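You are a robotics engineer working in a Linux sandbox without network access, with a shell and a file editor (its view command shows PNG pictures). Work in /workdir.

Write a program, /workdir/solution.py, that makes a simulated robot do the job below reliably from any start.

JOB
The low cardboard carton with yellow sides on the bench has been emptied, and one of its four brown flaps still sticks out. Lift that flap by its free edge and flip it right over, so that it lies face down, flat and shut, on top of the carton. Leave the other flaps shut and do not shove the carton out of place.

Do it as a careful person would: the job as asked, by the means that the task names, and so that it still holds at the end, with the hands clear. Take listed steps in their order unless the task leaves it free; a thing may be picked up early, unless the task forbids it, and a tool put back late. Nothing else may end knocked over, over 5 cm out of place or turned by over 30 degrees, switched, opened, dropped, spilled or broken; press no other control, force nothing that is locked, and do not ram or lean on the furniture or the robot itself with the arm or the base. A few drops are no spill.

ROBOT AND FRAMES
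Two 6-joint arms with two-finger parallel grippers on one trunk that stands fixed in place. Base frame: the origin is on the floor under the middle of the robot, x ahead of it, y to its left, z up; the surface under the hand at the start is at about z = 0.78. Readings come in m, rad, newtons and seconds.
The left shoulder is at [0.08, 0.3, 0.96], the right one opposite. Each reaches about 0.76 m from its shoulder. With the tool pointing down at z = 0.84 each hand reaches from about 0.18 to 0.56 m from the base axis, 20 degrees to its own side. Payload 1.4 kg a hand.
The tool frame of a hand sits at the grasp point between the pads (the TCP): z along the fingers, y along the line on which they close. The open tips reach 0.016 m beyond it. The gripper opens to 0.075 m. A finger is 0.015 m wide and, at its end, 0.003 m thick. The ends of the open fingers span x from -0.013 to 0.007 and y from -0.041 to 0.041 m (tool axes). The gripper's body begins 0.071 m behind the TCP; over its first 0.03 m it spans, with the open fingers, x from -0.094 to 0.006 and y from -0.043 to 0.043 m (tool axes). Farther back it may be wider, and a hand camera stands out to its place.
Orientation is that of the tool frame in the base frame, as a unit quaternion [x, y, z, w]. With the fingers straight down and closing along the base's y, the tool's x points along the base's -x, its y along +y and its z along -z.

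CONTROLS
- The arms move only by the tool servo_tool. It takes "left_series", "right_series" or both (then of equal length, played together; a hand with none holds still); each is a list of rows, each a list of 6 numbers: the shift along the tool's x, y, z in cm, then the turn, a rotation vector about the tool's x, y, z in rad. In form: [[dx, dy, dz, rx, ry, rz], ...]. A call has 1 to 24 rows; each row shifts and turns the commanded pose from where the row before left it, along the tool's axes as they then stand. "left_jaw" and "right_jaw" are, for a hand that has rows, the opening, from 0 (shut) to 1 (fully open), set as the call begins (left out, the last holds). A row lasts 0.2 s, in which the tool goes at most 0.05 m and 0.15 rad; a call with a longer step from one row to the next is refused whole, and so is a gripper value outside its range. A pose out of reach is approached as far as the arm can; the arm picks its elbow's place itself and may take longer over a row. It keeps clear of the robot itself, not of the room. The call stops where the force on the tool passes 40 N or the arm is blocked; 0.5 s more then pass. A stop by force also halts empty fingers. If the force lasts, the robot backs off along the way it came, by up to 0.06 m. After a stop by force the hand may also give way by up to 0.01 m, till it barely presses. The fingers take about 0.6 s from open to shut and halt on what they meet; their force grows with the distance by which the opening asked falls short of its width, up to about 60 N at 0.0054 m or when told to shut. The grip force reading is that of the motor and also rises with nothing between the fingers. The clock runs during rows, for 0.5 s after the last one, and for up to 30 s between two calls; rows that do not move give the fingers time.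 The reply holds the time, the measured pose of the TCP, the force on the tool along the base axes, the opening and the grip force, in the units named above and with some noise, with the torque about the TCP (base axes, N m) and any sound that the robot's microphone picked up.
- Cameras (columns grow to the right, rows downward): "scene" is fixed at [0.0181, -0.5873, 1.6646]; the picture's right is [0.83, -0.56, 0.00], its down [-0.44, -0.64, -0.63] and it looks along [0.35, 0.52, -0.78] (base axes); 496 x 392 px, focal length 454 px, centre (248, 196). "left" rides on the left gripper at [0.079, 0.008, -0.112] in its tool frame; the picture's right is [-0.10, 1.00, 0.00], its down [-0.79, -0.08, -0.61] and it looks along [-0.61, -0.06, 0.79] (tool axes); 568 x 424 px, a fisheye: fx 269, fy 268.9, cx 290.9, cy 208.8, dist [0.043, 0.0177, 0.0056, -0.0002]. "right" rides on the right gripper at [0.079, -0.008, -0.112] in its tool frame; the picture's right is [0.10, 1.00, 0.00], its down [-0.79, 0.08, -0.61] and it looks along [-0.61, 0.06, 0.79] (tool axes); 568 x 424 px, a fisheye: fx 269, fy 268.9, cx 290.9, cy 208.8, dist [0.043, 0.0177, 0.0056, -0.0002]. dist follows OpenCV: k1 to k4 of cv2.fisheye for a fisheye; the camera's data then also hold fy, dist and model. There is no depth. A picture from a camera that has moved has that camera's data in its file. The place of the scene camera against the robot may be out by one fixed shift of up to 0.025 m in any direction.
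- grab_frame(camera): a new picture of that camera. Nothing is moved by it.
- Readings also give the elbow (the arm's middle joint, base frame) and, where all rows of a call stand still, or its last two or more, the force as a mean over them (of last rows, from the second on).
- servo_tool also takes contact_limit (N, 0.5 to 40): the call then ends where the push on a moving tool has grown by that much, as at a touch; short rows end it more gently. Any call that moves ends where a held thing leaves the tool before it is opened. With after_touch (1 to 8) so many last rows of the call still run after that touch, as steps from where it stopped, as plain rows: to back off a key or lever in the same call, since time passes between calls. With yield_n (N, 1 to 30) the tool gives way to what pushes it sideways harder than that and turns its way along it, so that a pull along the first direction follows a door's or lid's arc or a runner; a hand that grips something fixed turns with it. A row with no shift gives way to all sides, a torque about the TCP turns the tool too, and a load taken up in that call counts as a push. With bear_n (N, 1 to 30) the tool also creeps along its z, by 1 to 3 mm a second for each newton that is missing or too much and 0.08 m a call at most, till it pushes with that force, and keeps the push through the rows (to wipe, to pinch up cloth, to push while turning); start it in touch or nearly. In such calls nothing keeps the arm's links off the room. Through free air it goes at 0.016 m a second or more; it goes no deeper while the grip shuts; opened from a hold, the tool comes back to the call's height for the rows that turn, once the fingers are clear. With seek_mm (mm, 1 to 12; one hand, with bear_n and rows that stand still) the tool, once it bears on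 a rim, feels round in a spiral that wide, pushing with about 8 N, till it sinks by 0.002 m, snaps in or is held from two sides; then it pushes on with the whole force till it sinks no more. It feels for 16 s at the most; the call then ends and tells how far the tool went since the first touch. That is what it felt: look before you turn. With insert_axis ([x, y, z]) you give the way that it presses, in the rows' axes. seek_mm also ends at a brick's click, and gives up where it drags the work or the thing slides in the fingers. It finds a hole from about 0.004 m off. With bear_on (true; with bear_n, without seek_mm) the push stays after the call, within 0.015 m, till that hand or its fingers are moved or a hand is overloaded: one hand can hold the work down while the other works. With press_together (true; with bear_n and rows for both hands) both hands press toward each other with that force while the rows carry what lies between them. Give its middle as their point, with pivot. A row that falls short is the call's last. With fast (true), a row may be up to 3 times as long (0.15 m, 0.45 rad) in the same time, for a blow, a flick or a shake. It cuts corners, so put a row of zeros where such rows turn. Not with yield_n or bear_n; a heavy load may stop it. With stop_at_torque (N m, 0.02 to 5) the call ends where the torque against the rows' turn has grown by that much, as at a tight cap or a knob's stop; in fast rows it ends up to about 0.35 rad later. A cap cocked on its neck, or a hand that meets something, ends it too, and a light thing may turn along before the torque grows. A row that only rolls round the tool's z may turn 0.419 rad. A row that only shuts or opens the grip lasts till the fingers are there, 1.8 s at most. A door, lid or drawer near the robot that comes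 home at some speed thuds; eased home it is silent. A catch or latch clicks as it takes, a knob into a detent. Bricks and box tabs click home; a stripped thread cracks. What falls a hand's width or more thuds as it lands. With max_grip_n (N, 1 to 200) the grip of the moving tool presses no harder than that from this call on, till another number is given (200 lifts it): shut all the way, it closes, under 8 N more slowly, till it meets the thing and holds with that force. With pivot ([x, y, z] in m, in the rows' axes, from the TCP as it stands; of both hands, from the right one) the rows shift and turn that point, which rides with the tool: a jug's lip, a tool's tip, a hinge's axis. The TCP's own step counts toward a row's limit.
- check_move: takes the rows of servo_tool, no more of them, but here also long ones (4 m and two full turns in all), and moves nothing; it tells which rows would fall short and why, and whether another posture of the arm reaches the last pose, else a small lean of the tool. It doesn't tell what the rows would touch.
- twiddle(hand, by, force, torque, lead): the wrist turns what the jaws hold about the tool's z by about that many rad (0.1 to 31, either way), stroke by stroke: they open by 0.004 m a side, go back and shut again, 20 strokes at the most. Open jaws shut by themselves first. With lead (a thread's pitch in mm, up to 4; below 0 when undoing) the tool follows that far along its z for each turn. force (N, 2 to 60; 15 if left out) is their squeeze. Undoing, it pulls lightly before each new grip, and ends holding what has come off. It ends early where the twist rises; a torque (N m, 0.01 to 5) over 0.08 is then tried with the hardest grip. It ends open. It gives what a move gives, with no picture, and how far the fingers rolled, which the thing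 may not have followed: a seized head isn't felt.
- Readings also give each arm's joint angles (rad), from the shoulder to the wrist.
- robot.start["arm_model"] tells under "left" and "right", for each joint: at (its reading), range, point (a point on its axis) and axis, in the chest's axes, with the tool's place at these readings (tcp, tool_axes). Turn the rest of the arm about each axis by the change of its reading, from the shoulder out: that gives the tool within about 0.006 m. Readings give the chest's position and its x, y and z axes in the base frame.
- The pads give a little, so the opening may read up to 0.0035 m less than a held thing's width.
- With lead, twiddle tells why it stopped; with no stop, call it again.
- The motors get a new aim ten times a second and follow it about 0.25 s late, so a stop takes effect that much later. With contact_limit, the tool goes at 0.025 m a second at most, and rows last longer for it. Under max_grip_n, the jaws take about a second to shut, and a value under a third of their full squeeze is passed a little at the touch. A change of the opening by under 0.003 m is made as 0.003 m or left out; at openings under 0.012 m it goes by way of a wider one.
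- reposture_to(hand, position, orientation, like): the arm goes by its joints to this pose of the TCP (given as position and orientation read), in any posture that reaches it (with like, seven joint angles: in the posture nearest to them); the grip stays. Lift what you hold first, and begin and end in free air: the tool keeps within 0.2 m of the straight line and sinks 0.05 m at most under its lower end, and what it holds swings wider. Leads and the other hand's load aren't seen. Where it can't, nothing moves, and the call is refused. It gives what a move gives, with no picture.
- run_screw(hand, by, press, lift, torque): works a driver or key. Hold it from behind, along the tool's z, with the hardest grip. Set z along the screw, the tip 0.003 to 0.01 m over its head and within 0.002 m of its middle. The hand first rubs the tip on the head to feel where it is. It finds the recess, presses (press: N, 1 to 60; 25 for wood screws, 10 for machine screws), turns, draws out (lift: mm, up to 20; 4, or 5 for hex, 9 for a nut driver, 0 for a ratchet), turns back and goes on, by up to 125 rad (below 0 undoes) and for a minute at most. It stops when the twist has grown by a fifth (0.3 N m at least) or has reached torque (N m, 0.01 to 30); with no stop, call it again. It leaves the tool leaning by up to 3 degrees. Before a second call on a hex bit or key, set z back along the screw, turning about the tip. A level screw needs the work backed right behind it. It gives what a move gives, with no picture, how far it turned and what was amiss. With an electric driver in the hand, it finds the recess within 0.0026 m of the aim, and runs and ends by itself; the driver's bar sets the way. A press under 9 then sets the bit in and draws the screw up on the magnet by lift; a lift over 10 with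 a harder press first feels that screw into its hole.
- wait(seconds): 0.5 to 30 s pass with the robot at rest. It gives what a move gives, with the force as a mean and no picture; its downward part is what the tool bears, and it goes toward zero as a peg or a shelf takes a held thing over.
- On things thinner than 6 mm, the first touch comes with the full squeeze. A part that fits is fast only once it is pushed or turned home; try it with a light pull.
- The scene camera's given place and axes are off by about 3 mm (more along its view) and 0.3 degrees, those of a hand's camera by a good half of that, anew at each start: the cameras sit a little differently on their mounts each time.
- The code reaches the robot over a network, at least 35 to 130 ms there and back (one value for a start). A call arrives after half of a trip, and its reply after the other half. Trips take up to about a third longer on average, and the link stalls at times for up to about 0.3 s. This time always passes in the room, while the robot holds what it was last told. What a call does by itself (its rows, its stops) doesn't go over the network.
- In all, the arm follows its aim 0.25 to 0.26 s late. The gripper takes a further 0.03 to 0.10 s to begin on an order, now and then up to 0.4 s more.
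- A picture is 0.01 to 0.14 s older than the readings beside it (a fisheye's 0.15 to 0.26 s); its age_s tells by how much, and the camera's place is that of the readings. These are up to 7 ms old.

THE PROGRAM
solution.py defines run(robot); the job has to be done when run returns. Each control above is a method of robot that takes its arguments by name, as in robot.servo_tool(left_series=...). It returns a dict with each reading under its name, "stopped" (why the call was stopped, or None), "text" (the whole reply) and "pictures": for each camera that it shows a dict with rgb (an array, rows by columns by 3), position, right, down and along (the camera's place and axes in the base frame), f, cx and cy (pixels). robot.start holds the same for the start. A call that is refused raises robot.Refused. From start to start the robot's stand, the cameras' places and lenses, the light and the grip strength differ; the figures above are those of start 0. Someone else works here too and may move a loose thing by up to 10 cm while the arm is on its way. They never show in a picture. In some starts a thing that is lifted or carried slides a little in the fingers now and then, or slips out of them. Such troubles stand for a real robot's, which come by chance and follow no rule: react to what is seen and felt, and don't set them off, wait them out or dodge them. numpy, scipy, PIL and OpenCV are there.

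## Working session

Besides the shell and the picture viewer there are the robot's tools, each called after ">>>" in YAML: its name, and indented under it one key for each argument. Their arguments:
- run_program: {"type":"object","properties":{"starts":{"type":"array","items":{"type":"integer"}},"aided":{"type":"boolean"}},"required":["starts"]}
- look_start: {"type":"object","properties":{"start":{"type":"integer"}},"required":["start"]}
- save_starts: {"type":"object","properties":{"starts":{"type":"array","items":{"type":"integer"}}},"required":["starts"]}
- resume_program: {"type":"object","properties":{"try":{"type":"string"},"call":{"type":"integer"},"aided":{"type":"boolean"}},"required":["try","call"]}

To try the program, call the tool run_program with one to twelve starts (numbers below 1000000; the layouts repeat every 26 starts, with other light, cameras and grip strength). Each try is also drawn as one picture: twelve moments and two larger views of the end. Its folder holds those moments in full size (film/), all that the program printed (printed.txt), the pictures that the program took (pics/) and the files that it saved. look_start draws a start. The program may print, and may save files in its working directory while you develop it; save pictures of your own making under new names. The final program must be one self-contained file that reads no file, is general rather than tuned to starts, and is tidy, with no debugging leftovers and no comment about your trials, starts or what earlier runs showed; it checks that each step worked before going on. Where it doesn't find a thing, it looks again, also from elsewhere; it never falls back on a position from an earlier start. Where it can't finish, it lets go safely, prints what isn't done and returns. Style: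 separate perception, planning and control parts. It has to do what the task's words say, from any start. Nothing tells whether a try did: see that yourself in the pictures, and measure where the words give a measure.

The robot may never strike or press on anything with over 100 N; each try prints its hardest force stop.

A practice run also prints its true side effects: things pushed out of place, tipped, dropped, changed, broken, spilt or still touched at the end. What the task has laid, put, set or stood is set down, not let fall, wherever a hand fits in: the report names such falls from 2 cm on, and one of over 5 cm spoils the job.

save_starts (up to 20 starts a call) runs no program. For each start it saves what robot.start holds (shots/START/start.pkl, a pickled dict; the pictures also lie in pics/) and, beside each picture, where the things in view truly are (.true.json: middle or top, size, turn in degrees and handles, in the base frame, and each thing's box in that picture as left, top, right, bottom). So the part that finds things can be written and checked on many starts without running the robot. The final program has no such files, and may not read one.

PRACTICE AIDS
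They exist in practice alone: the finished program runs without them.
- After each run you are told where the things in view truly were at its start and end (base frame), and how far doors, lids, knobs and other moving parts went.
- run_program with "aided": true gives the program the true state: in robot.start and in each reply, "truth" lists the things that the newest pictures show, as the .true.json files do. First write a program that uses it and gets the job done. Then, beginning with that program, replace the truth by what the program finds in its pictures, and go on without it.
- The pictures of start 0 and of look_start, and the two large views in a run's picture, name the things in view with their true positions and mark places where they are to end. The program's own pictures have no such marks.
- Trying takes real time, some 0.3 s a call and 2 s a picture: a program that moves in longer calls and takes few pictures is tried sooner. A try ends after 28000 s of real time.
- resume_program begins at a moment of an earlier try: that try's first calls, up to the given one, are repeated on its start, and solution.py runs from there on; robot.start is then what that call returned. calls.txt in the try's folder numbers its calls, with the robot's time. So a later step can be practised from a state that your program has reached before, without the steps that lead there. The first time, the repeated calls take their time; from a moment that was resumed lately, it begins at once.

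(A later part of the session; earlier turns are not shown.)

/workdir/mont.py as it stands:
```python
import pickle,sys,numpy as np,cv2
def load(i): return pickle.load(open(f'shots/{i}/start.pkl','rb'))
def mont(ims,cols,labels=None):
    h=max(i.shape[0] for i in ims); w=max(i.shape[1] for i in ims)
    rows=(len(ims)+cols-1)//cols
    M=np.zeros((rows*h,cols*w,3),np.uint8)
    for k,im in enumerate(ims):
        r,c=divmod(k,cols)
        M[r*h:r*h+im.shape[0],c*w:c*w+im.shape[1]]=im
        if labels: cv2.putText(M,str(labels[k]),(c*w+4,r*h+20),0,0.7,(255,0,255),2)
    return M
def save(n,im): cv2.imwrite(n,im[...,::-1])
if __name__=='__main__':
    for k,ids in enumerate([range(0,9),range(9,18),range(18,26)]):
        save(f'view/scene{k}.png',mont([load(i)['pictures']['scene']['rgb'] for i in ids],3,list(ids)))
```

View /workdir/view/scene0.png

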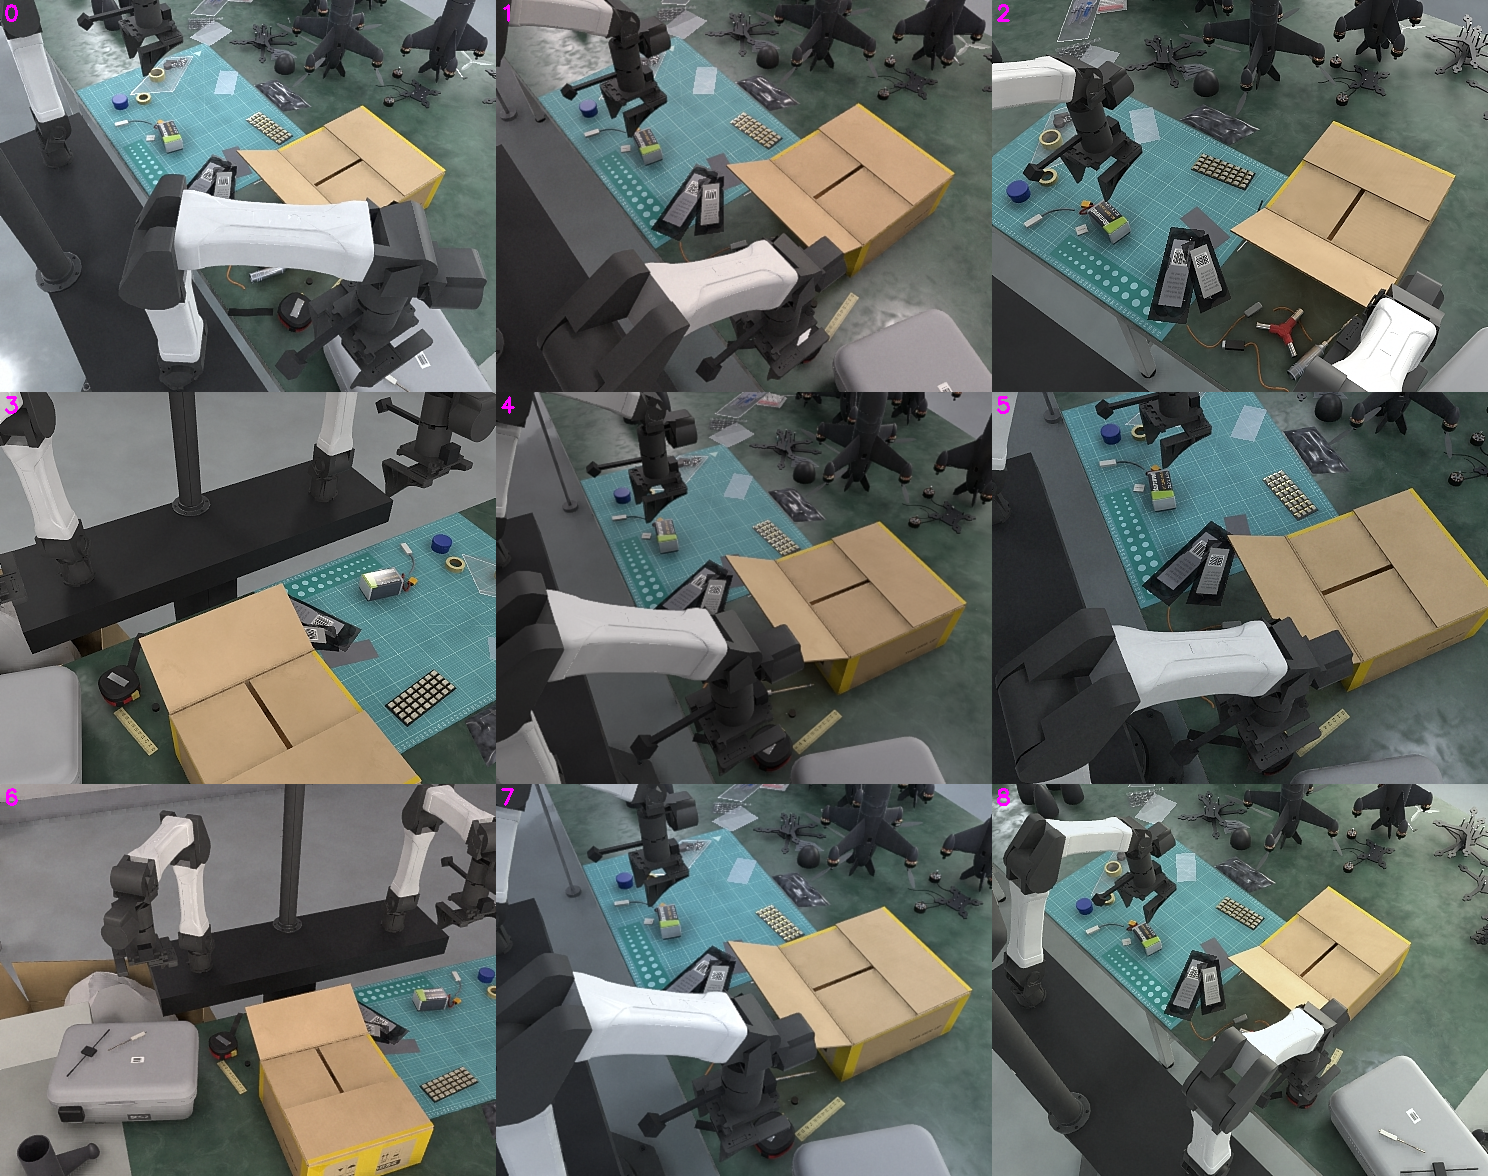

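View /workdir/view/scene1.png

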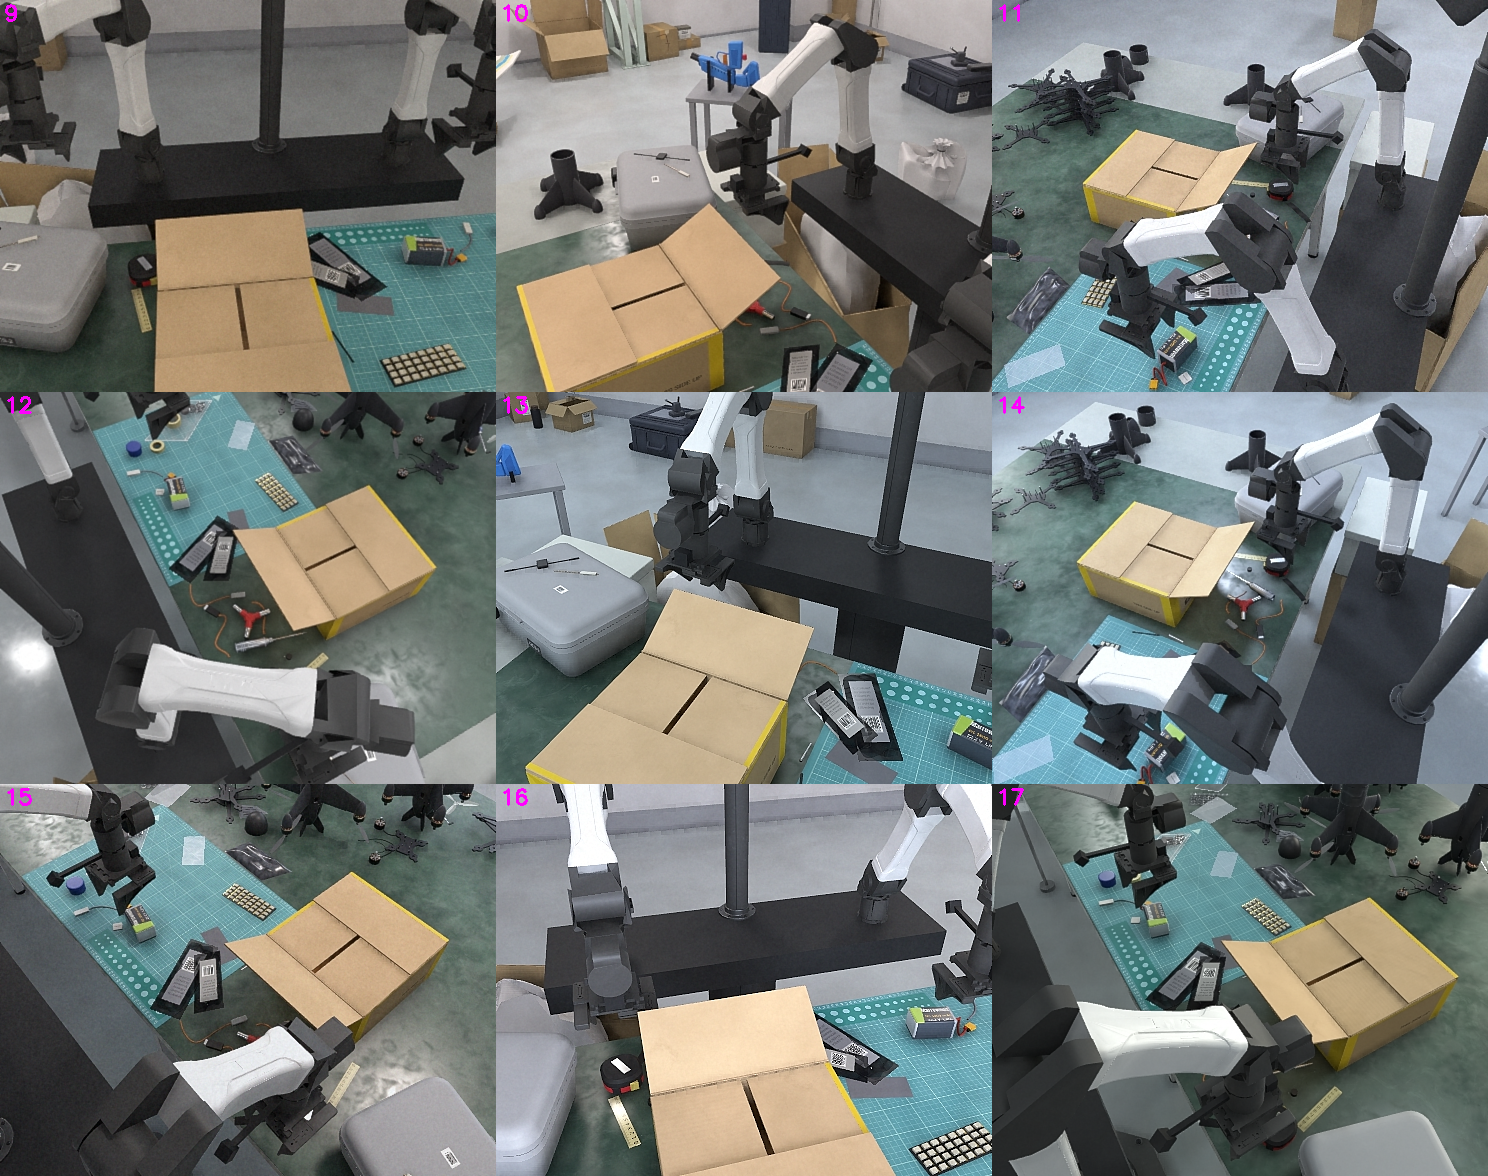

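View /workdir/view/scene2.png

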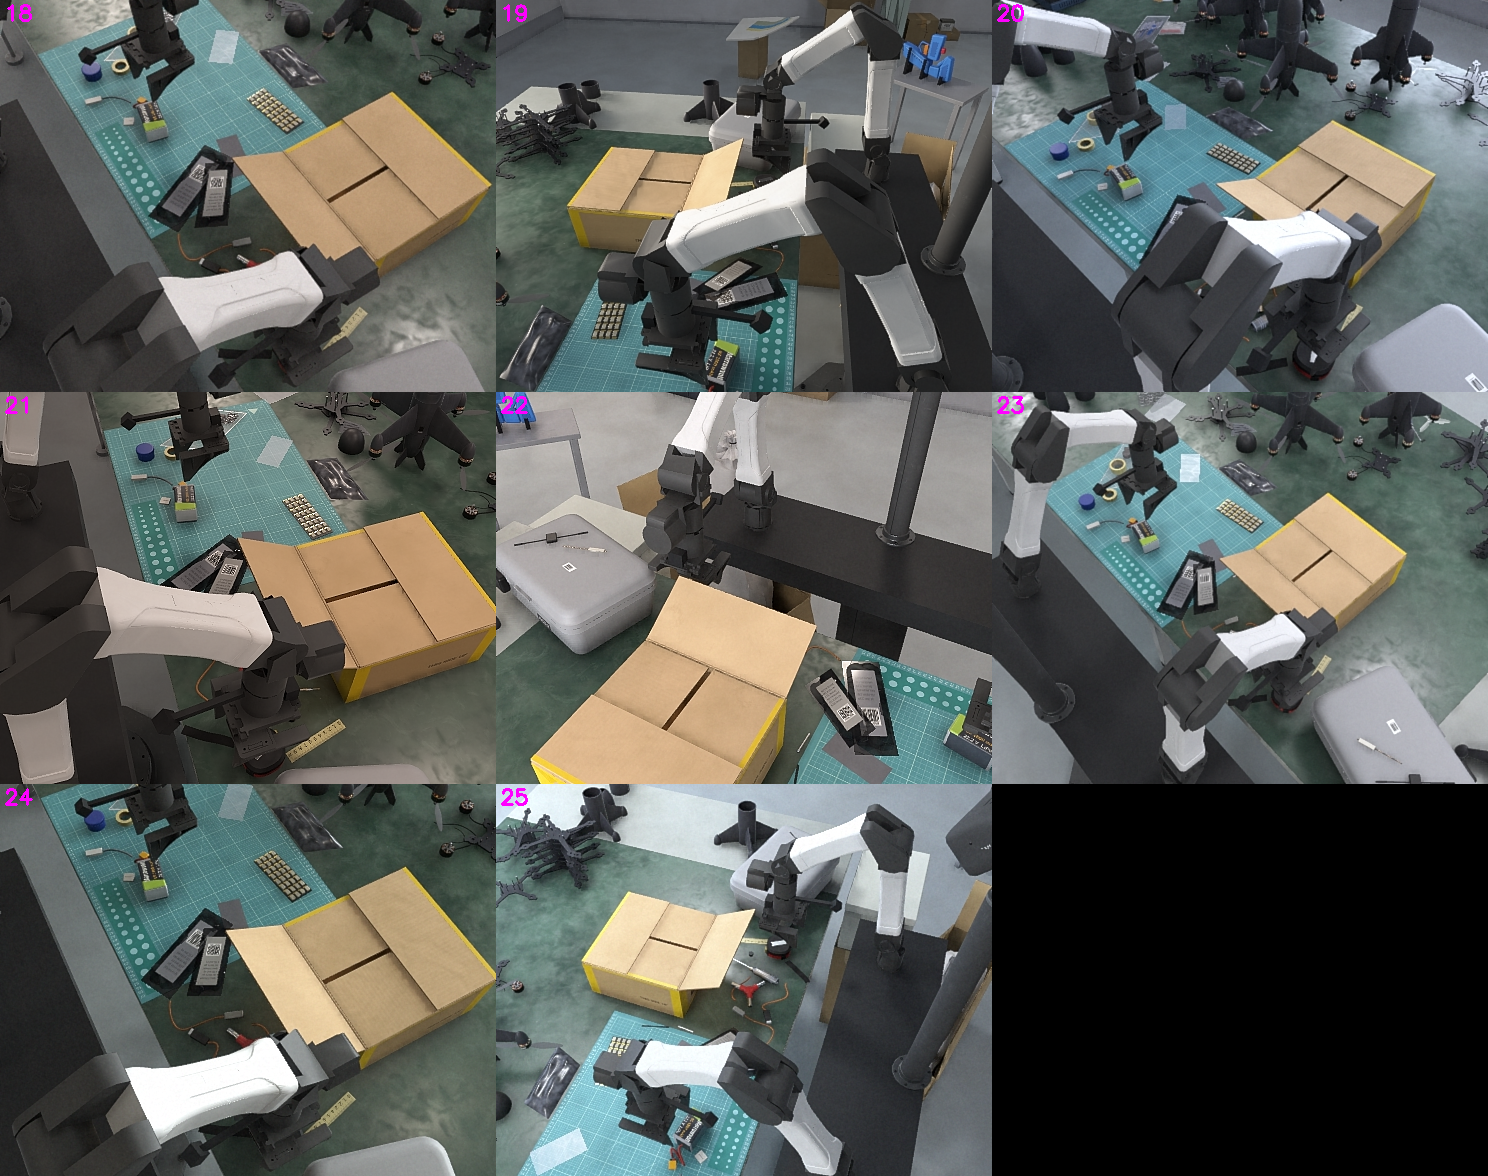

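```bash
cd /workdir; python3 -c "
import pickle,json,glob,numpy as np,collections
from mont import *
names=collections.Counter()
for i in range(26):
    n=set()
    for c in ['scene','left','right']:
        t=json.load(open(f'shots/{i}/pics/000_{c}.true.json'))
        for th in t['things']: n.add(th['name'])
    names.update(n)
print(names)
for i in [0,1,2,13,14,25]:
    s=load(i); print(i,s['right_joint angles'],s['left_joint angles'])
    t=json.load(open(f'shots/{i}/pics/000_right.true.json'))
    print([(th['name'],th['centre']) for th in t['things']])
save('view/hands.png',mont([load(i)['pictures'][c]['rgb'] for i in [0,1,2] for c in ['right','left']],2))
im=load(24)['pictures']['scene']['rgb']
im2=load(10)['pictures']['scene']['rgb']
save('view/big.png',mont([cv2.resize(im[60:310,210:496],None,fx=3,fy=3,interpolation=cv2.INTER_CUBIC),cv2.resize(im2[170:392,10:296],None,fx=3,fy=3,interpolation=cv2.INTER_CUBIC)],2))
"
```

```text
Counter({'balance plug': 26, 'right carton flap': 26, 'tape measure': 26, 'cutting mat': 26, 'balance lead': 26, 'tape roll': 26, 'balance socket': 26, 'lipo battery': 26, 'battery lead': 26, 'battery plug': 26, 'silver hex driver': 21, 'battery strap': 21, 'rubber bung': 21, 'receiver lead': 21, 'three-way socket wrench': 14, 'short ruler': 14, 'flux tub': 12, 'flux tub lid': 12, 'receiver aerial': 5, 'case lid': 5, 'grey carrying case': 5, 'dipole aerial': 5})
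0 [-0.632, 0.024, 0.0, 1.585, 1.531, 1.576, -0.627] [0.003, 0.084, 0.0, 1.525, 1.529, 1.576, -0.005]
[('right carton flap', [0.423, -0.14, 0.935]), ('receiver aerial', [0.329, -0.537, 0.906]), ('case lid', [0.363, -0.547, 0.894]), ('dipole aerial', [0.336, -0.621, 0.908]), ('lipo battery', [0.336, 0.269, 0.804]), ('battery lead', [0.344, 0.329, 0.793]), ('balance socket', [0.297, 0.314, 0.784]), ('battery plug', [0.349, 0.351, 0.786]), ('balance lead', [0.304, 0.389, 0.784]), ('grey carrying case', [0.372, -0.55, 0.824]), ('balance plug', [0.257, 0.412, 0.785]), ('cutting mat', [0.431, 0.328, 0.781]), ('flux tub lid', [0.29, 0.488, 0.802]), ('tape measure', [0.311, -0.31, 0.795]), ('tape roll', [0.355, 0.471, 0.788]), ('flux tub', [0.29, 0.488, 0.792])]
1 [0.005, 0.14, 0.0, 2.065, 0.934, 1.576, -0.005] [0.005, 0.464, 0.0, 1.627, 1.042, 1.571, -0.003]
[('right carton flap', [0.523, -0.14, 0.935]), ('lipo battery', [0.436, 0.269, 0.804]), ('balance socket', [0.397, 0.314, 0.784]), ('battery lead', [0.444, 0.329, 0.793]), ('battery strap', [0.338, -0.254, 0.781]), ('battery plug', [0.449, 0.351, 0.786]), ('balance lead', [0.404, 0.389, 0.784]), ('tape measure', [0.411, -0.31, 0.795]), ('balance plug', [0.357, 0.412, 0.785]), ('cutting mat', [0.531, 0.328, 0.781]), ('silver hex driver', [0.462, -0.215, 0.79]), ('receiver lead', [0.364, -0.148, 0.782]), ('rubber bung', [0.479, -0.268, 0.784]), ('tape roll', [0.455, 0.471, 0.788]), ('flux tub lid', [0.39, 0.488, 0.802]), ('flux tub', [0.39, 0.488, 0.792])]
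2 [0.005, 0.14, 0.0, 2.066, 0.935, 1.576, -0.007] [-0.003, 0.464, 0.0, 1.628, 1.049, 1.578, -0.005]
[('right carton flap', [0.473, -0.14, 0.935]), ('lipo battery', [0.386, 0.269, 0.804]), ('battery lead', [0.394, 0.329, 0.793]), ('tape measure', [0.361, -0.31, 0.795]), ('battery plug', [0.399, 0.351, 0.786]), ('balance socket', [0.347, 0.314, 0.784]), ('battery strap', [0.288, -0.254, 0.781]), ('cutting mat', [0.481, 0.328, 0.781]), ('balance lead', [0.354, 0.389, 0.784]), ('silver hex driver', [0.412, -0.215, 0.79]), ('rubber bung', [0.429, -0.268, 0.784]), ('balance plug', [0.307, 0.412, 0.785]), ('short ruler', [0.453, -0.316, 0.781]), ('receiver lead', [0.314, -0.148, 0.782]), ('tape roll', [0.405, 0.471, 0.788]), ('three-way socket wrench', [0.389, -0.134, 0.788])]
13 [0.005, 0.14, 0.0, 2.066, 0.935, 1.574, -0.003] [0.005, 0.463, 0.0, 1.616, 1.075, 1.567, -0.005]
[('right carton flap', [0.523, -0.14, 0.935]), ('lipo battery', [0.436, 0.269, 0.804]), ('balance socket', [0.397, 0.314, 0.784]), ('battery lead', [0.444, 0.329, 0.793]), ('battery strap', [0.338, -0.254, 0.781]), ('battery plug', [0.449, 0.351, 0.786]), ('tape measure', [0.411, -0.31, 0.795]), ('balance lead', [0.404, 0.389, 0.784]), ('balance plug', [0.357, 0.412, 0.785]), ('silver hex driver', [0.462, -0.215, 0.79]), ('cutting mat', [0.531, 0.328, 0.781]), ('receiver lead', [0.364, -0.148, 0.782]), ('rubber bung', [0.479, -0.268, 0.784]), ('flux tub lid', [0.39, 0.488, 0.802]), ('tape roll', [0.455, 0.471, 0.788]), ('flux tub', [0.39, 0.488, 0.792])]
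14 [0.005, 0.138, 0.0, 2.066, 0.934, 1.574, -0.009] [-0.003, 0.466, 0.0, 1.627, 1.044, 1.576, -0.005]
[('right carton flap', [0.473, -0.14, 0.935]), ('lipo battery', [0.386, 0.269, 0.804]), ('battery lead', [0.394, 0.329, 0.793]), ('tape measure', [0.361, -0.31, 0.795]), ('battery plug', [0.399, 0.351, 0.786]), ('battery strap', [0.288, -0.254, 0.781]), ('balance socket', [0.347, 0.314, 0.784]), ('cutting mat', [0.481, 0.328, 0.781]), ('balance lead', [0.354, 0.389, 0.784]), ('silver hex driver', [0.412, -0.215, 0.79]), ('rubber bung', [0.429, -0.268, 0.784]), ('balance plug', [0.307, 0.412, 0.785]), ('short ruler', [0.453, -0.316, 0.781]), ('receiver lead', [0.314, -0.148, 0.782]), ('tape roll', [0.405, 0.471, 0.788]), ('three-way socket wrench', [0.389, -0.134, 0.788])]
25 [0.005, 0.14, 0.0, 2.065, 0.93, 1.578, -0.003] [0.005, 0.468, 0.0, 1.628, 1.042, 1.576, -0.003]
[('right carton flap', [0.473, -0.14, 0.935]), ('lipo battery', [0.386, 0.269, 0.804]), ('battery lead', [0.394, 0.329, 0.793]), ('tape measure', [0.361, -0.31, 0.795]), ('battery plug', [0.399, 0.351, 0.786]), ('balance socket', [0.347, 0.314, 0.784]), ('battery strap', [0.288, -0.254, 0.781]), ('cutting mat', [0.481, 0.328, 0.781]), ('balance lead', [0.354, 0.389, 0.784]), ('silver hex driver', [0.412, -0.215, 0.79]), ('rubber bung', [0.429, -0.268, 0.784]), ('balance plug', [0.307, 0.412, 0.785]), ('short ruler', [0.453, -0.316, 0.781]), ('receiver lead', [0.314, -0.148, 0.782]), ('tape roll', [0.405, 0.471, 0.788]), ('three-way socket wrench', [0.389, -0.134, 0.788])]
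```

View /workdir/view/hands.png

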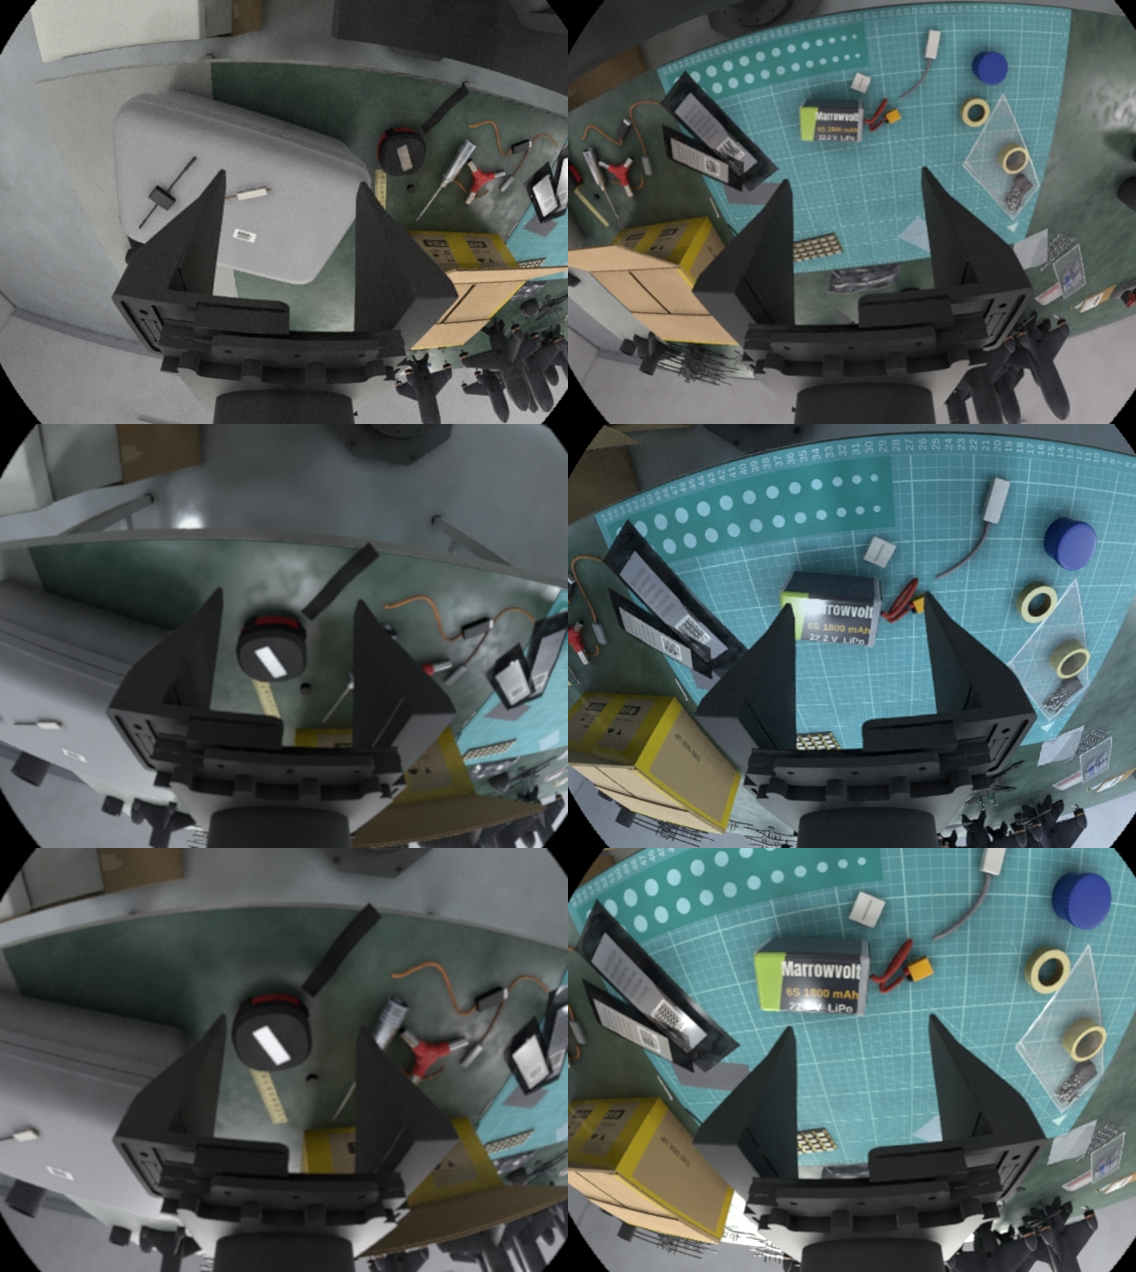

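View /workdir/view/big.png

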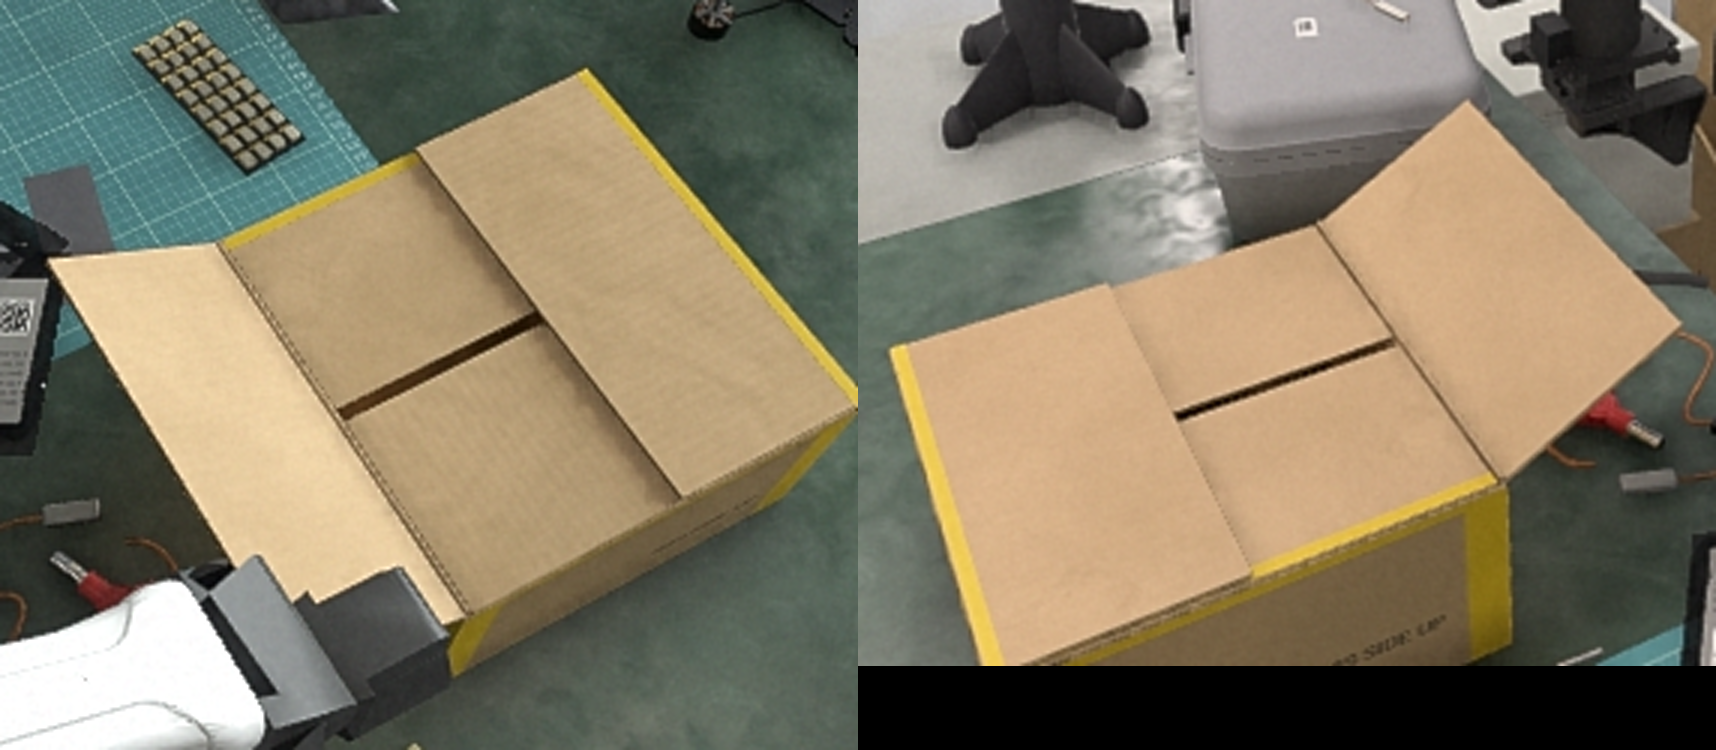

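```bash
cd /workdir; cat > meas.py <<'E'
from mont import *
import json
def ray(p,u,v):
    d=p['along']+p['right']*(u-p['cx'])/p['f']+p['down']*(v-p['cy'])/p['f']; return d
def onz(p,u,v,z):
    d=ray(p,u,v); return p['position']+d*(z-p['position'][2])/d[2]
p=load(24)['pictures']['scene']
for n,(u,v,z) in dict(fl=(49,258,.968),hl=(219,243,.906),hr=(468,615,.906),ml=(415,150,.908),mr=(681,497,.908),cl=(586,69,.908),cr=(858,405,.908),g0=(342,412,.904),g1=(540,318,.904)).items():
    print(n,onz(p,210+(u+.5)/3-.5,60+(v+.5)/3-.5,z).round(4))
p=load(10)['pictures']['scene']
for n,(u,v,z) in dict(fr=(1468,100,.968),fl=(1681,323,.968),hr=(1320,221,.906),hl=(1506,481,.906),mr=(1110,285,.908),ml=(1250,575,.908),cr=(891,348,.908)).items():
    print(n,onz(p,10+(u-858+.5)/3-.5,170+(v+.5)/3-.5,z).round(4))
E
python3 meas.py
cat > kin.py <<'E'
import numpy as np,pickle
from scipy.spatial.transform import Rotation as Rot
from scipy.optimize import least_squares
class Arm:
    def __init__(s,start,side):
        m=start['arm_model'][side]
        s.at=np.array(m['at']);s.rng=np.array(m['range']);s.pt=np.array(m['point']);s.ax=np.array(m['axis'])
        s.tcp=np.array(m['tcp']);s.R=np.array(m['tool_axes']).T
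        s.chest=np.array(start['chest position'])
        s.idx=[0,1,3,4,5,6]
    def fk(s,q,links=False):
        R=np.eye(3);t=np.zeros(3);pts=[]
        for i in s.idx:
            a=s.ax[i]/np.linalg.norm(s.ax[i]);Ri=Rot.from_rotvec(a*(q[i]-s.at[i])).as_matrix()
            pts.append(R@s.pt[i]+t+s.chest)
            t=R@(s.pt[i]-Ri@s.pt[i])+t;R=R@Ri
        p=R@s.tcp+t+s.chest
        if links: return p,R@s.R,np.array(pts)
        return p,R@s.R
    def ik(s,p,R,q0):
        q0=np.array(q0,float)
        def f(x):
            q=np.zeros(7);q[s.idx]=x;pp,RR=s.fk(q)
            return np.r_[pp-p,0.2*Rot.from_matrix(RR@R.T).as_rotvec()]
        lo,hi=s.rng[s.idx].T
        r=least_squares(f,np.clip(q0[s.idx],lo+1e-3,hi-1e-3),bounds=(lo,hi))
        q=np.zeros(7);q[s.idx]=r.x
        return q,np.linalg.norm(r.fun[:3]),np.linalg.norm(r.fun[3:])/0.2
E
cat > reach.py <<'E'
from kin import *
from mont import load
np.set_printoptions(precision=2,suppress=True,linewidth=150)
s=load(1);A=Arm(s,'right')
for hx in [0.479,0.529,0.579]:
  for sg in [1,-1]:
    print('hinge',hx,'tool x along y*',sg)
    q=A.at.copy()
    for ang in [150,135,120,105,90,75,60,45]:
        a=np.radians(ang);u=np.array([np.cos(a),0,np.sin(a)])
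        p=np.array([hx,-0.14,0.906])+u*0.11
        z=-u;x=np.array([0,sg,0.]);R=np.c_[x,np.cross(z,x),z]
        q,e,er=A.ik(p,R,q)
        print('  ',ang,q,round(e,4),round(er,3))
E
python3 reach.py
```

```text
fl [ 0.4174 -0.0034  0.968 ]
hl [ 0.5276 -0.0054  0.906 ]
hr [ 0.5265 -0.2705  0.906 ]
ml [ 0.6666 -0.0046  0.908 ]
mr [ 0.6666 -0.2693  0.908 ]
cl [ 0.7961 -0.003   0.908 ]
cr [ 0.7892 -0.2709  0.908 ]
g0 [ 0.5327 -0.1355  0.904 ]
g1 [ 0.6669 -0.1378  0.904 ]
fr [ 0.4709 -0.2819  0.968 ]
fl [ 0.47   -0.0168  0.968 ]
hr [ 0.5807 -0.2836  0.906 ]
hl [ 0.58   -0.0135  0.906 ]
mr [ 0.7207 -0.2805  0.908 ]
ml [ 0.7218 -0.0158  0.908 ]
cr [ 0.8499 -0.2836  0.908 ]
hinge 0.479 tool x along y* 1
   150 [ 0.57 -0.34  0.    2.66 -0.15  2.06  1.88] 0.0 0.0
   135 [ 0.48 -0.24  0.    2.29  0.36  1.9   1.92] 0.0 0.0
   120 [ 0.39 -0.01  0.    1.88  0.79  1.76  1.91] 0.0 0.0
   105 [0.32 0.3  0.   1.38 1.21 1.65 1.88] 0.0 0.0
   90 [0.27 0.6  0.   0.93 1.54 1.56 1.84] 0.0091 0.073
   75 [0.22 0.69 0.   0.9  1.54 1.47 1.83] 0.0346 0.28
   60 [0.19 0.77 0.   0.88 1.54 1.39 1.84] 0.0586 0.477
   45 [0.17 0.85 0.   0.88 1.54 1.3  1.88] 0.0804 0.662
hinge 0.479 tool x along y* -1
   150 [ 0.85 -0.07  0.    2.43 -0.07  2.28 -1.05] 0.0 0.0
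   135 [ 0.74 -0.02  0.    2.08  0.44  2.07 -1.  ] 0.0 0.0
   120 [ 0.63  0.17  0.    1.68  0.86  1.87 -1.01] 0.0 0.0
   105 [ 0.53  0.47  0.    1.15  1.3   1.7  -1.06] 0.0 0.0
   90 [ 0.46  0.69  0.    0.8   1.54  1.58 -1.13] 0.016 0.119
   75 [ 0.41  0.75  0.    0.78  1.54  1.5  -1.18] 0.0433 0.322
   60 [ 0.36  0.82  0.    0.76  1.54  1.42 -1.22] 0.0693 0.518
   45 [ 0.33  0.89  0.    0.76  1.54  1.34 -1.23] 0.0936 0.704
hinge 0.529 tool x along y* 1
   150 [ 0.47 -0.14  0.    2.52 -0.24  1.97  1.82] 0.0 0.0
   135 [ 0.4  -0.06  0.    2.14  0.31  1.85  1.86] 0.0 0.0
   120 [0.34 0.16 0.   1.69 0.79 1.74 1.87] 0.0 0.0
   105 [0.28 0.51 0.   1.08 1.3  1.64 1.85] 0.0 0.0
   90 [0.24 0.75 0.   0.72 1.54 1.56 1.82] 0.018 0.14
   75 [0.2  0.82 0.   0.7  1.54 1.47 1.83] 0.0452 0.353
   60 [0.17 0.89 0.   0.69 1.54 1.39 1.86] 0.0706 0.554
   45 [0.15 0.95 0.   0.7  1.54 1.29 1.9 ] 0.0933 0.744
hinge 0.529 tool x along y* -1
   150 [ 0.73  0.06  0.    2.31 -0.14  2.18 -1.15] 0.0 0.0
   135 [ 0.64  0.12  0.    1.95  0.4   2.01 -1.09] 0.0 0.0
   120 [ 0.55  0.32  0.    1.48  0.88  1.84 -1.08] 0.0 0.0
   105 [ 0.47  0.71  0.    0.76  1.44  1.69 -1.11] 0.0 0.0
   90 [ 0.42  0.82  0.    0.6   1.54  1.59 -1.18] 0.0265 0.189
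   75 [ 0.37  0.87  0.    0.59  1.54  1.51 -1.23] 0.0555 0.397
   60 [ 0.34  0.92  0.    0.59  1.54  1.44 -1.26] 0.0831 0.596
   45 [ 0.31  0.98  0.    0.59  1.54  1.36 -1.27] 0.1087 0.786
hinge 0.579 tool x along y* 1
   150 [ 0.39  0.04  0.    2.36 -0.27  1.91  1.78] 0.0 0.0
   135 [0.34 0.11 0.   1.97 0.31 1.81 1.82] 0.0 0.0
   120 [0.3  0.35 0.   1.46 0.83 1.72 1.83] 0.0 0.0
   105 [0.25 0.83 0.   0.55 1.51 1.64 1.82] 0.0 0.0
   90 [0.21 0.89 0.   0.5  1.54 1.55 1.82] 0.0303 0.218
   75 [0.18 0.94 0.   0.5  1.54 1.47 1.84] 0.0598 0.431
   60 [0.16 1.   0.   0.5  1.54 1.38 1.88] 0.0868 0.633
   45 [0.13 1.05 0.   0.52 1.54 1.28 1.94] 0.1105 0.825
hinge 0.579 tool x along y* -1
   150 [ 0.63  0.19  0.    2.17 -0.17  2.11 -1.22] 0.0 0.0
   135 [ 0.56  0.26  0.    1.77  0.4   1.96 -1.15] 0.0 0.0
   120 [ 0.49  0.5   0.    1.23  0.94  1.81 -1.14] 0.0 0.0
   105 [ 0.43  0.94  0.    0.38  1.54  1.68 -1.17] 0.0085 0.055
   90 [ 0.38  0.95  0.    0.39  1.54  1.59 -1.23] 0.0408 0.267
   75 [ 0.34  0.98  0.    0.4   1.54  1.52 -1.28] 0.0718 0.474
   60 [ 0.31  1.02  0.    0.42  1.54  1.45 -1.3 ] 0.101 0.674
   45 [ 0.29  1.06  0.    0.44  1.54  1.39 -1.32] 0.1278 0.865
```

```bash
cd /workdir; cat > reach2.py <<'E'
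from kin import *
from mont import load
np.set_printoptions(precision=2,suppress=True,linewidth=200)
s=load(1)
for side,yy,sgnb in [('left',-0.04,-1),('right',-0.24,1)]:
  A=Arm(s,side)
  for beta in [30,45,60,75,90]:
   for sg in [1,-1]:
    for hx in [0.479,0.579]:
      q=A.at.copy();out=[]
      for ang in [150,135,120,105,90,75,60,45,30,15]:
        a=np.radians(ang);u=np.array([np.cos(a),0,np.sin(a)]);n=np.array([-np.sin(a),0,np.cos(a)])
        p=np.array([hx,yy,0.906])+u*0.115
        b=np.radians(beta)
        z=-u*np.cos(b)+np.array([0,sgnb,0])*np.sin(b);y=n*sg;R=np.c_[np.cross(y,z),y,z]
        q,e,er=A.ik(p,R,q)
        out.append(f'{e*1000:3.0f}/{np.degrees(er):2.0f}')
      print(side,beta,sg,hx,' '.join(out),q)
E
python3 reach2.py
```

```text
left 30 1 0.479   0/ 0   0/ 0   3/ 2   4/ 3   3/ 2  24/ 8  49/17  72/25  91/33 106/40 [0.3  1.26 0.   0.71 1.54 0.35 2.06]
left 30 1 0.579   0/ 0   0/ 0   0/ 0   0/ 0  31/ 9  66/18 100/26 130/33 152/40 168/48 [0.23 1.38 0.   0.48 1.54 0.34 2.06]
left 30 -1 0.479   0/ 0   0/ 0   0/ 0   0/ 0  16/ 6  42/15  64/24  80/32  83/40  56/42 [ 0.36  1.58  0.    0.24 -0.1   0.03  1.19]
left 30 -1 0.579   0/ 0   0/ 0   0/ 0  16/ 6  45/16  72/26  94/36 108/45 113/48 128/46 [ 0.28  1.58  0.    0.24 -0.2   0.03  1.25]
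left 45 1 0.479   0/ 0   0/ 0   1/ 1   4/ 3   4/ 3  10/ 3  37/10  61/18  81/25  96/32 [0.29 1.29 0.   0.73 1.54 0.18 2.06]
left 45 1 0.579   0/ 0   0/ 0   0/ 0   0/ 0  20/ 5  58/13  94/19 125/25 146/32 162/39 [0.22 1.41 0.   0.52 1.54 0.16 2.06]
left 45 -1 0.479   0/ 0   0/ 0   0/ 0   0/ 0   0/ 0  23/ 9  42/17  53/24  34/31  45/29 [ 0.33  1.58  0.    0.24 -0.13  0.03  1.21]
left 45 -1 0.579   0/ 0   0/ 0   0/ 0   2/ 1  29/11  53/21  71/29  82/36 107/35 123/33 [ 0.26  1.58  0.    0.24 -0.21  0.03  1.25]
left 60 1 0.479   0/ 0   0/ 0   3/ 2   6/ 5   7/ 6   7/ 6  26/ 7  51/12  72/19  88/25 [0.28 1.32 0.   0.76 1.54 0.03 2.06]
left 60 1 0.579   0/ 0   0/ 0   0/ 0   2/ 2  14/ 4  53/ 9  91/13 121/18 142/25 158/32 [0.22 1.42 0.   0.54 1.54 0.03 2.06]
left 60 -1 0.479   0/ 0   0/ 0   0/ 0   0/ 0   0/ 0   5/ 2  20/ 9  28/15  24/18  36/15 [ 0.31  1.58  0.    0.24 -0.17  0.03  1.23]
left 60 -1 0.579   0/ 0   0/ 0   0/ 0   0/ 0  14/ 6  33/14  49/21  63/25  82/26  97/26 [ 0.26  1.57  0.    0.24 -0.12  0.18  1.17]
left 75 1 0.479   0/ 0   1/ 1   5/ 6  10/ 9  13/10  14/11  21/10  44/11  67/15  88/21 [0.25 1.31 0.   0.77 1.54 0.03 2.06]
left 75 1 0.579   0/ 0   0/ 0   3/ 4   6/ 6  15/ 8  54/ 9  91/10 119/13 139/19 157/27 [0.19 1.42 0.   0.55 1.54 0.03 2.06]
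left 75 -1 0.479   0/ 0   0/ 0   0/ 0   0/ 0   0/ 0   0/ 0   0/ 0   6/ 3  11/ 5  18/ 6 [ 0.3   1.56  0.    0.24 -0.06  0.13  1.14]
left 75 -1 0.579   0/ 0   0/ 0   0/ 0   0/ 0   0/ 0  14/ 6  29/11  47/14  62/17  73/18 [ 0.25  1.57  0.    0.24 -0.16  0.32  1.2 ]
left 90 1 0.479   0/ 1   3/ 7   9/12  15/15  19/16  21/17  23/17  44/17  68/19  90/24 [0.23 1.31 0.   0.77 1.54 0.03 2.06]
left 90 1 0.579   0/ 1   2/ 6   6/10  11/12  24/14  60/14  92/14 118/15 140/21 158/28 [0.17 1.42 0.   0.55 1.54 0.03 2.06]
left 90 -1 0.479   0/ 0   0/ 0   0/ 0   0/ 0   0/ 0   0/ 0   0/ 0   0/ 0   0/ 0   0/ 0 [ 0.29  1.39  0.    0.67 -0.48  0.29  1.31]
left 90 -1 0.579   0/ 0   0/ 0   0/ 0   0/ 0   0/ 0   0/ 0  11/ 3  28/ 7  41/10  49/12 [ 0.26  1.59  0.    0.24 -0.26  0.47  1.29]
right 30 1 0.479   0/ 0   0/ 0   0/ 0   0/ 0   6/ 3  31/14  54/25  75/35  93/45 103/53 [-0.02  1.11  0.    0.67  1.54  0.65 -0.82]
right 30 1 0.579   0/ 0   0/ 0   0/ 0   0/ 0  26/11  56/23  84/34 109/44 130/53 143/61 [-0.06  1.33  0.    0.25  1.54  0.49 -0.62]
right 30 -1 0.479   0/ 0   0/ 0   0/ 0   0/ 0   3/ 2  25/12  45/22  62/32  74/41  88/48 [-0.11  1.03  0.    0.99  1.54  0.73  2.06]
right 30 -1 0.579   0/ 0   0/ 0   0/ 0   0/ 0  21/ 9  46/21  67/31  84/41 104/48 123/56 [-0.13  1.22  0.    0.65  1.54  0.63  2.06]
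right 45 1 0.479   0/ 0   0/ 0   0/ 0   0/ 0   6/ 3  26/13  44/23  60/31  73/39  78/45 [-0.08  1.22  0.    0.53  1.54  0.4  -0.6 ]
right 45 1 0.579   0/ 0   0/ 0   0/ 0   0/ 0  22/10  48/21  73/31  96/39  99/48  68/52 [-0.1   1.57  0.    0.24 -0.11  0.03  1.15]
right 45 -1 0.479   0/ 0   0/ 0   0/ 0   0/ 0   3/ 2  20/11  35/19  47/27  57/34  73/40 [-0.15  1.06  0.    1.01  1.54  0.53  2.06]
right 45 -1 0.579   0/ 0   0/ 0   0/ 0   0/ 0  18/ 9  37/18  53/27  70/34  93/41 112/47 [-0.15  1.26  0.    0.67  1.54  0.43  2.06]
right 60 1 0.479   0/ 0   0/ 0   0/ 0   0/ 0   8/ 4  21/12  33/19  44/25  52/31  56/35 [-0.12  1.34  0.    0.34  1.54  0.22 -0.43]
right 60 1 0.579   0/ 0   0/ 0   0/ 0   1/ 1  18/10  38/18  56/26  58/35  45/38  56/39 [-0.12  1.58  0.    0.24 -0.16  0.03  1.19]
right 60 -1 0.479   0/ 0   0/ 0   0/ 0   0/ 0   5/ 3  16/ 9  26/16  34/21  42/26  58/31 [-0.17  1.09  0.    1.04  1.54  0.35  2.06]
right 60 -1 0.579   0/ 0   0/ 0   0/ 0   2/ 1  15/ 8  27/16  39/22  58/27  82/33 101/39 [-0.17  1.3   0.    0.69  1.54  0.24  2.06]
right 75 1 0.479  15/ 7  15/ 7  12/ 6   8/ 5  12/ 7  17/11  23/15  27/19  32/21  30/23 [-0.15  1.45  0.    0.24  1.23  0.03 -0.05]
right 75 1 0.579   7/ 4   7/ 4   6/ 4   7/ 5  14/10  25/15  21/21  24/23  33/24  45/25 [-0.14  1.58  0.    0.24 -0.2   0.03  1.23]
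right 75 -1 0.479   0/ 0   0/ 0   1/ 0   5/ 3  10/ 6  14/ 9  18/13  22/16  28/18  44/23 [-0.19  1.11  0.    1.08  1.54  0.18  2.06]
right 75 -1 0.579   0/ 0   0/ 0   2/ 2   7/ 5  13/ 9  18/13  24/16  47/19  72/25  92/31 [-0.18  1.33  0.    0.72  1.54  0.07  2.06]
right 90 1 0.479  34/14  30/14  26/13  21/12  18/11  17/11  16/11  15/11  14/11  14/11 [-0.18  1.45  0.    0.24  1.23  0.03 -0.04]
right 90 1 0.579  22/13  20/12  18/11  15/11  14/10  13/11  13/11  13/11  24/11  38/12 [-0.17  1.59  0.    0.24 -0.24  0.03  1.27]
right 90 -1 0.479  17/11  18/11  18/11  18/11  17/11  15/11  14/10  13/10  14/10  32/14 [-0.2   1.13  0.    1.12  1.54  0.03  2.06]
right 90 -1 0.579  16/11  16/11  16/11  15/11  14/10  13/10  13/10  39/12  66/16  89/23 [-0.2   1.33  0.    0.74  1.54  0.03  2.06]
```

```bash
cd /workdir; cat > lib_exp.py <<'E'
import numpy as np
from scipy.spatial.transform import Rotation as Rot, Slerp
np.set_printoptions(precision=3,suppress=True,linewidth=200)
class Hand:
    def __init__(s,robot,side):
        s.r=robot;s.side=side;s.last=robot.start
        s.cp,s.cR=s.pose()
    def pose(s):
        return np.array(s.last[s.side+'_position']),Rot.from_quat(s.last[s.side+'_orientation']).as_matrix()
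    def rows(s,poses,step=0.03,turn=0.12):
        rows=[];p,R=s.cp,s.cR
        for p1,R1 in poses:
            rv=Rot.from_matrix(R.T@R1).as_rotvec()
            n=int(max(1,np.ceil(np.linalg.norm(p1-p)/step),np.ceil(np.linalg.norm(rv)/turn)))
            d=(p1-p)/n
            for k in range(n):
                rows.append([*map(float,R.T@d*100),*map(float,rv/n)])
                R=R@Rot.from_rotvec(rv/n).as_matrix();p=p+d
        return rows,p,R
    def go(s,poses,jaw=None,step=0.03,turn=0.12,tag='',**kw):
        rows,p,R=s.rows(poses,step,turn)
        for k in range(0,len(rows),24):
            a={s.side+'_series':rows[k:k+24],**kw}
            if jaw is not None:a[s.side+'_jaw']=jaw
            s.last=s.r.servo_tool(**a)
            if s.last['stopped']:print('STOP',s.last['stopped']);break
        s.cp,s.cR=p,R
        s.show(tag)
    def still(s,n=3,jaw=None,tag='',**kw):
        s.go([(s.cp,s.cR)]*n,jaw,tag=tag,**kw)
    def show(s,tag):
        p,R=s.pose();L=s.last
        print(f"{tag:10s} t={L['time_s']:.1f} p={p} err={(p-s.cp)*1000} rot={np.degrees(Rot.from_matrix(R@s.cR.T).as_rotvec())} F={L[s.side+'_ft_force']} w={L[s.side+'_gripper_width']} g={L[s.side+'_gripper_force']} q={L[s.side+'_joint angles']} flap={flap(L)}")
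def flap(L,full=False):
    t=L.get('truth')
    if t is None: return None
    if isinstance(t,dict): t=t.get('things',t)
    for th in t:
        if 'carton' in th['name']: return th if full else (th['now'],th['pivot'])
E
cat > body1.py <<'E'
def run(robot):
    print(robot.start.keys()); print(flap(robot.start,True))
    H=np.array(flap(robot.start,True)['pivot'])
    h=Hand(robot,'right')
    def at(ang,r,tool=None,sg=1):
        a=np.radians(ang);u=np.array([np.cos(a),0,np.sin(a)])
        b=np.radians(ang if tool is None else tool)
        z=-np.array([np.cos(b),0,np.sin(b)]);x=np.array([0,sg,0.])
        return H+u*r,np.c_[x,np.cross(z,x),z]
    h.go([(np.array([0.27,-0.3,1.05]),h.cR)],tag='up')
    print(h.last.keys(), h.last['pictures'].keys()); print(h.last['text'])
    h.still(tag='still');h.still(tag='still')
    h.go([at(150,0.19)],tag='pre')
    h.still(tag='still');h.still(tag='still')
    robot.grab_frame(camera='right')
    h.go([at(150,0.118)],step=0.015,tag='in')
    robot.grab_frame(camera='right')
    h.still(5,jaw=0,max_grip_n=8,tag='shut')
    robot.grab_frame(camera='right')
    for a0 in (150,135):
        h.go([at(a,0.118) for a in np.arange(a0-3,a0-16,-3)],tag='arc')
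    h.still(5,jaw=1,tag='open')
    h.last=robot.wait(seconds=2);h.last=robot.grab_frame(camera='scene');h.show('waited')
    h.still(5,jaw=0,tag='shut')
    h.go([at(a,0.118,max(a,108)) for a in np.arange(117,104,-3)],tag='arc')
    h.still(5,jaw=0.2,tag='loose')
    for a in range(100,59,-10):
        h.go([at(a+5,0.118,max(a+5,108)),at(a,0.118,108+(100-a)*0.3)],jaw=0.2+(100-a)/50,tag='arc%d'%a)
        h.last=robot.grab_frame(camera='scene');h.show('')
    h.go([(h.cp-h.cR[:,2]*0.08,h.cR)],tag='out')
    h.last=robot.wait(seconds=2);h.last=robot.grab_frame(camera='scene');h.show('waited')
E
cat lib_exp.py body1.py > solution.py
```

```text
(no output)
```

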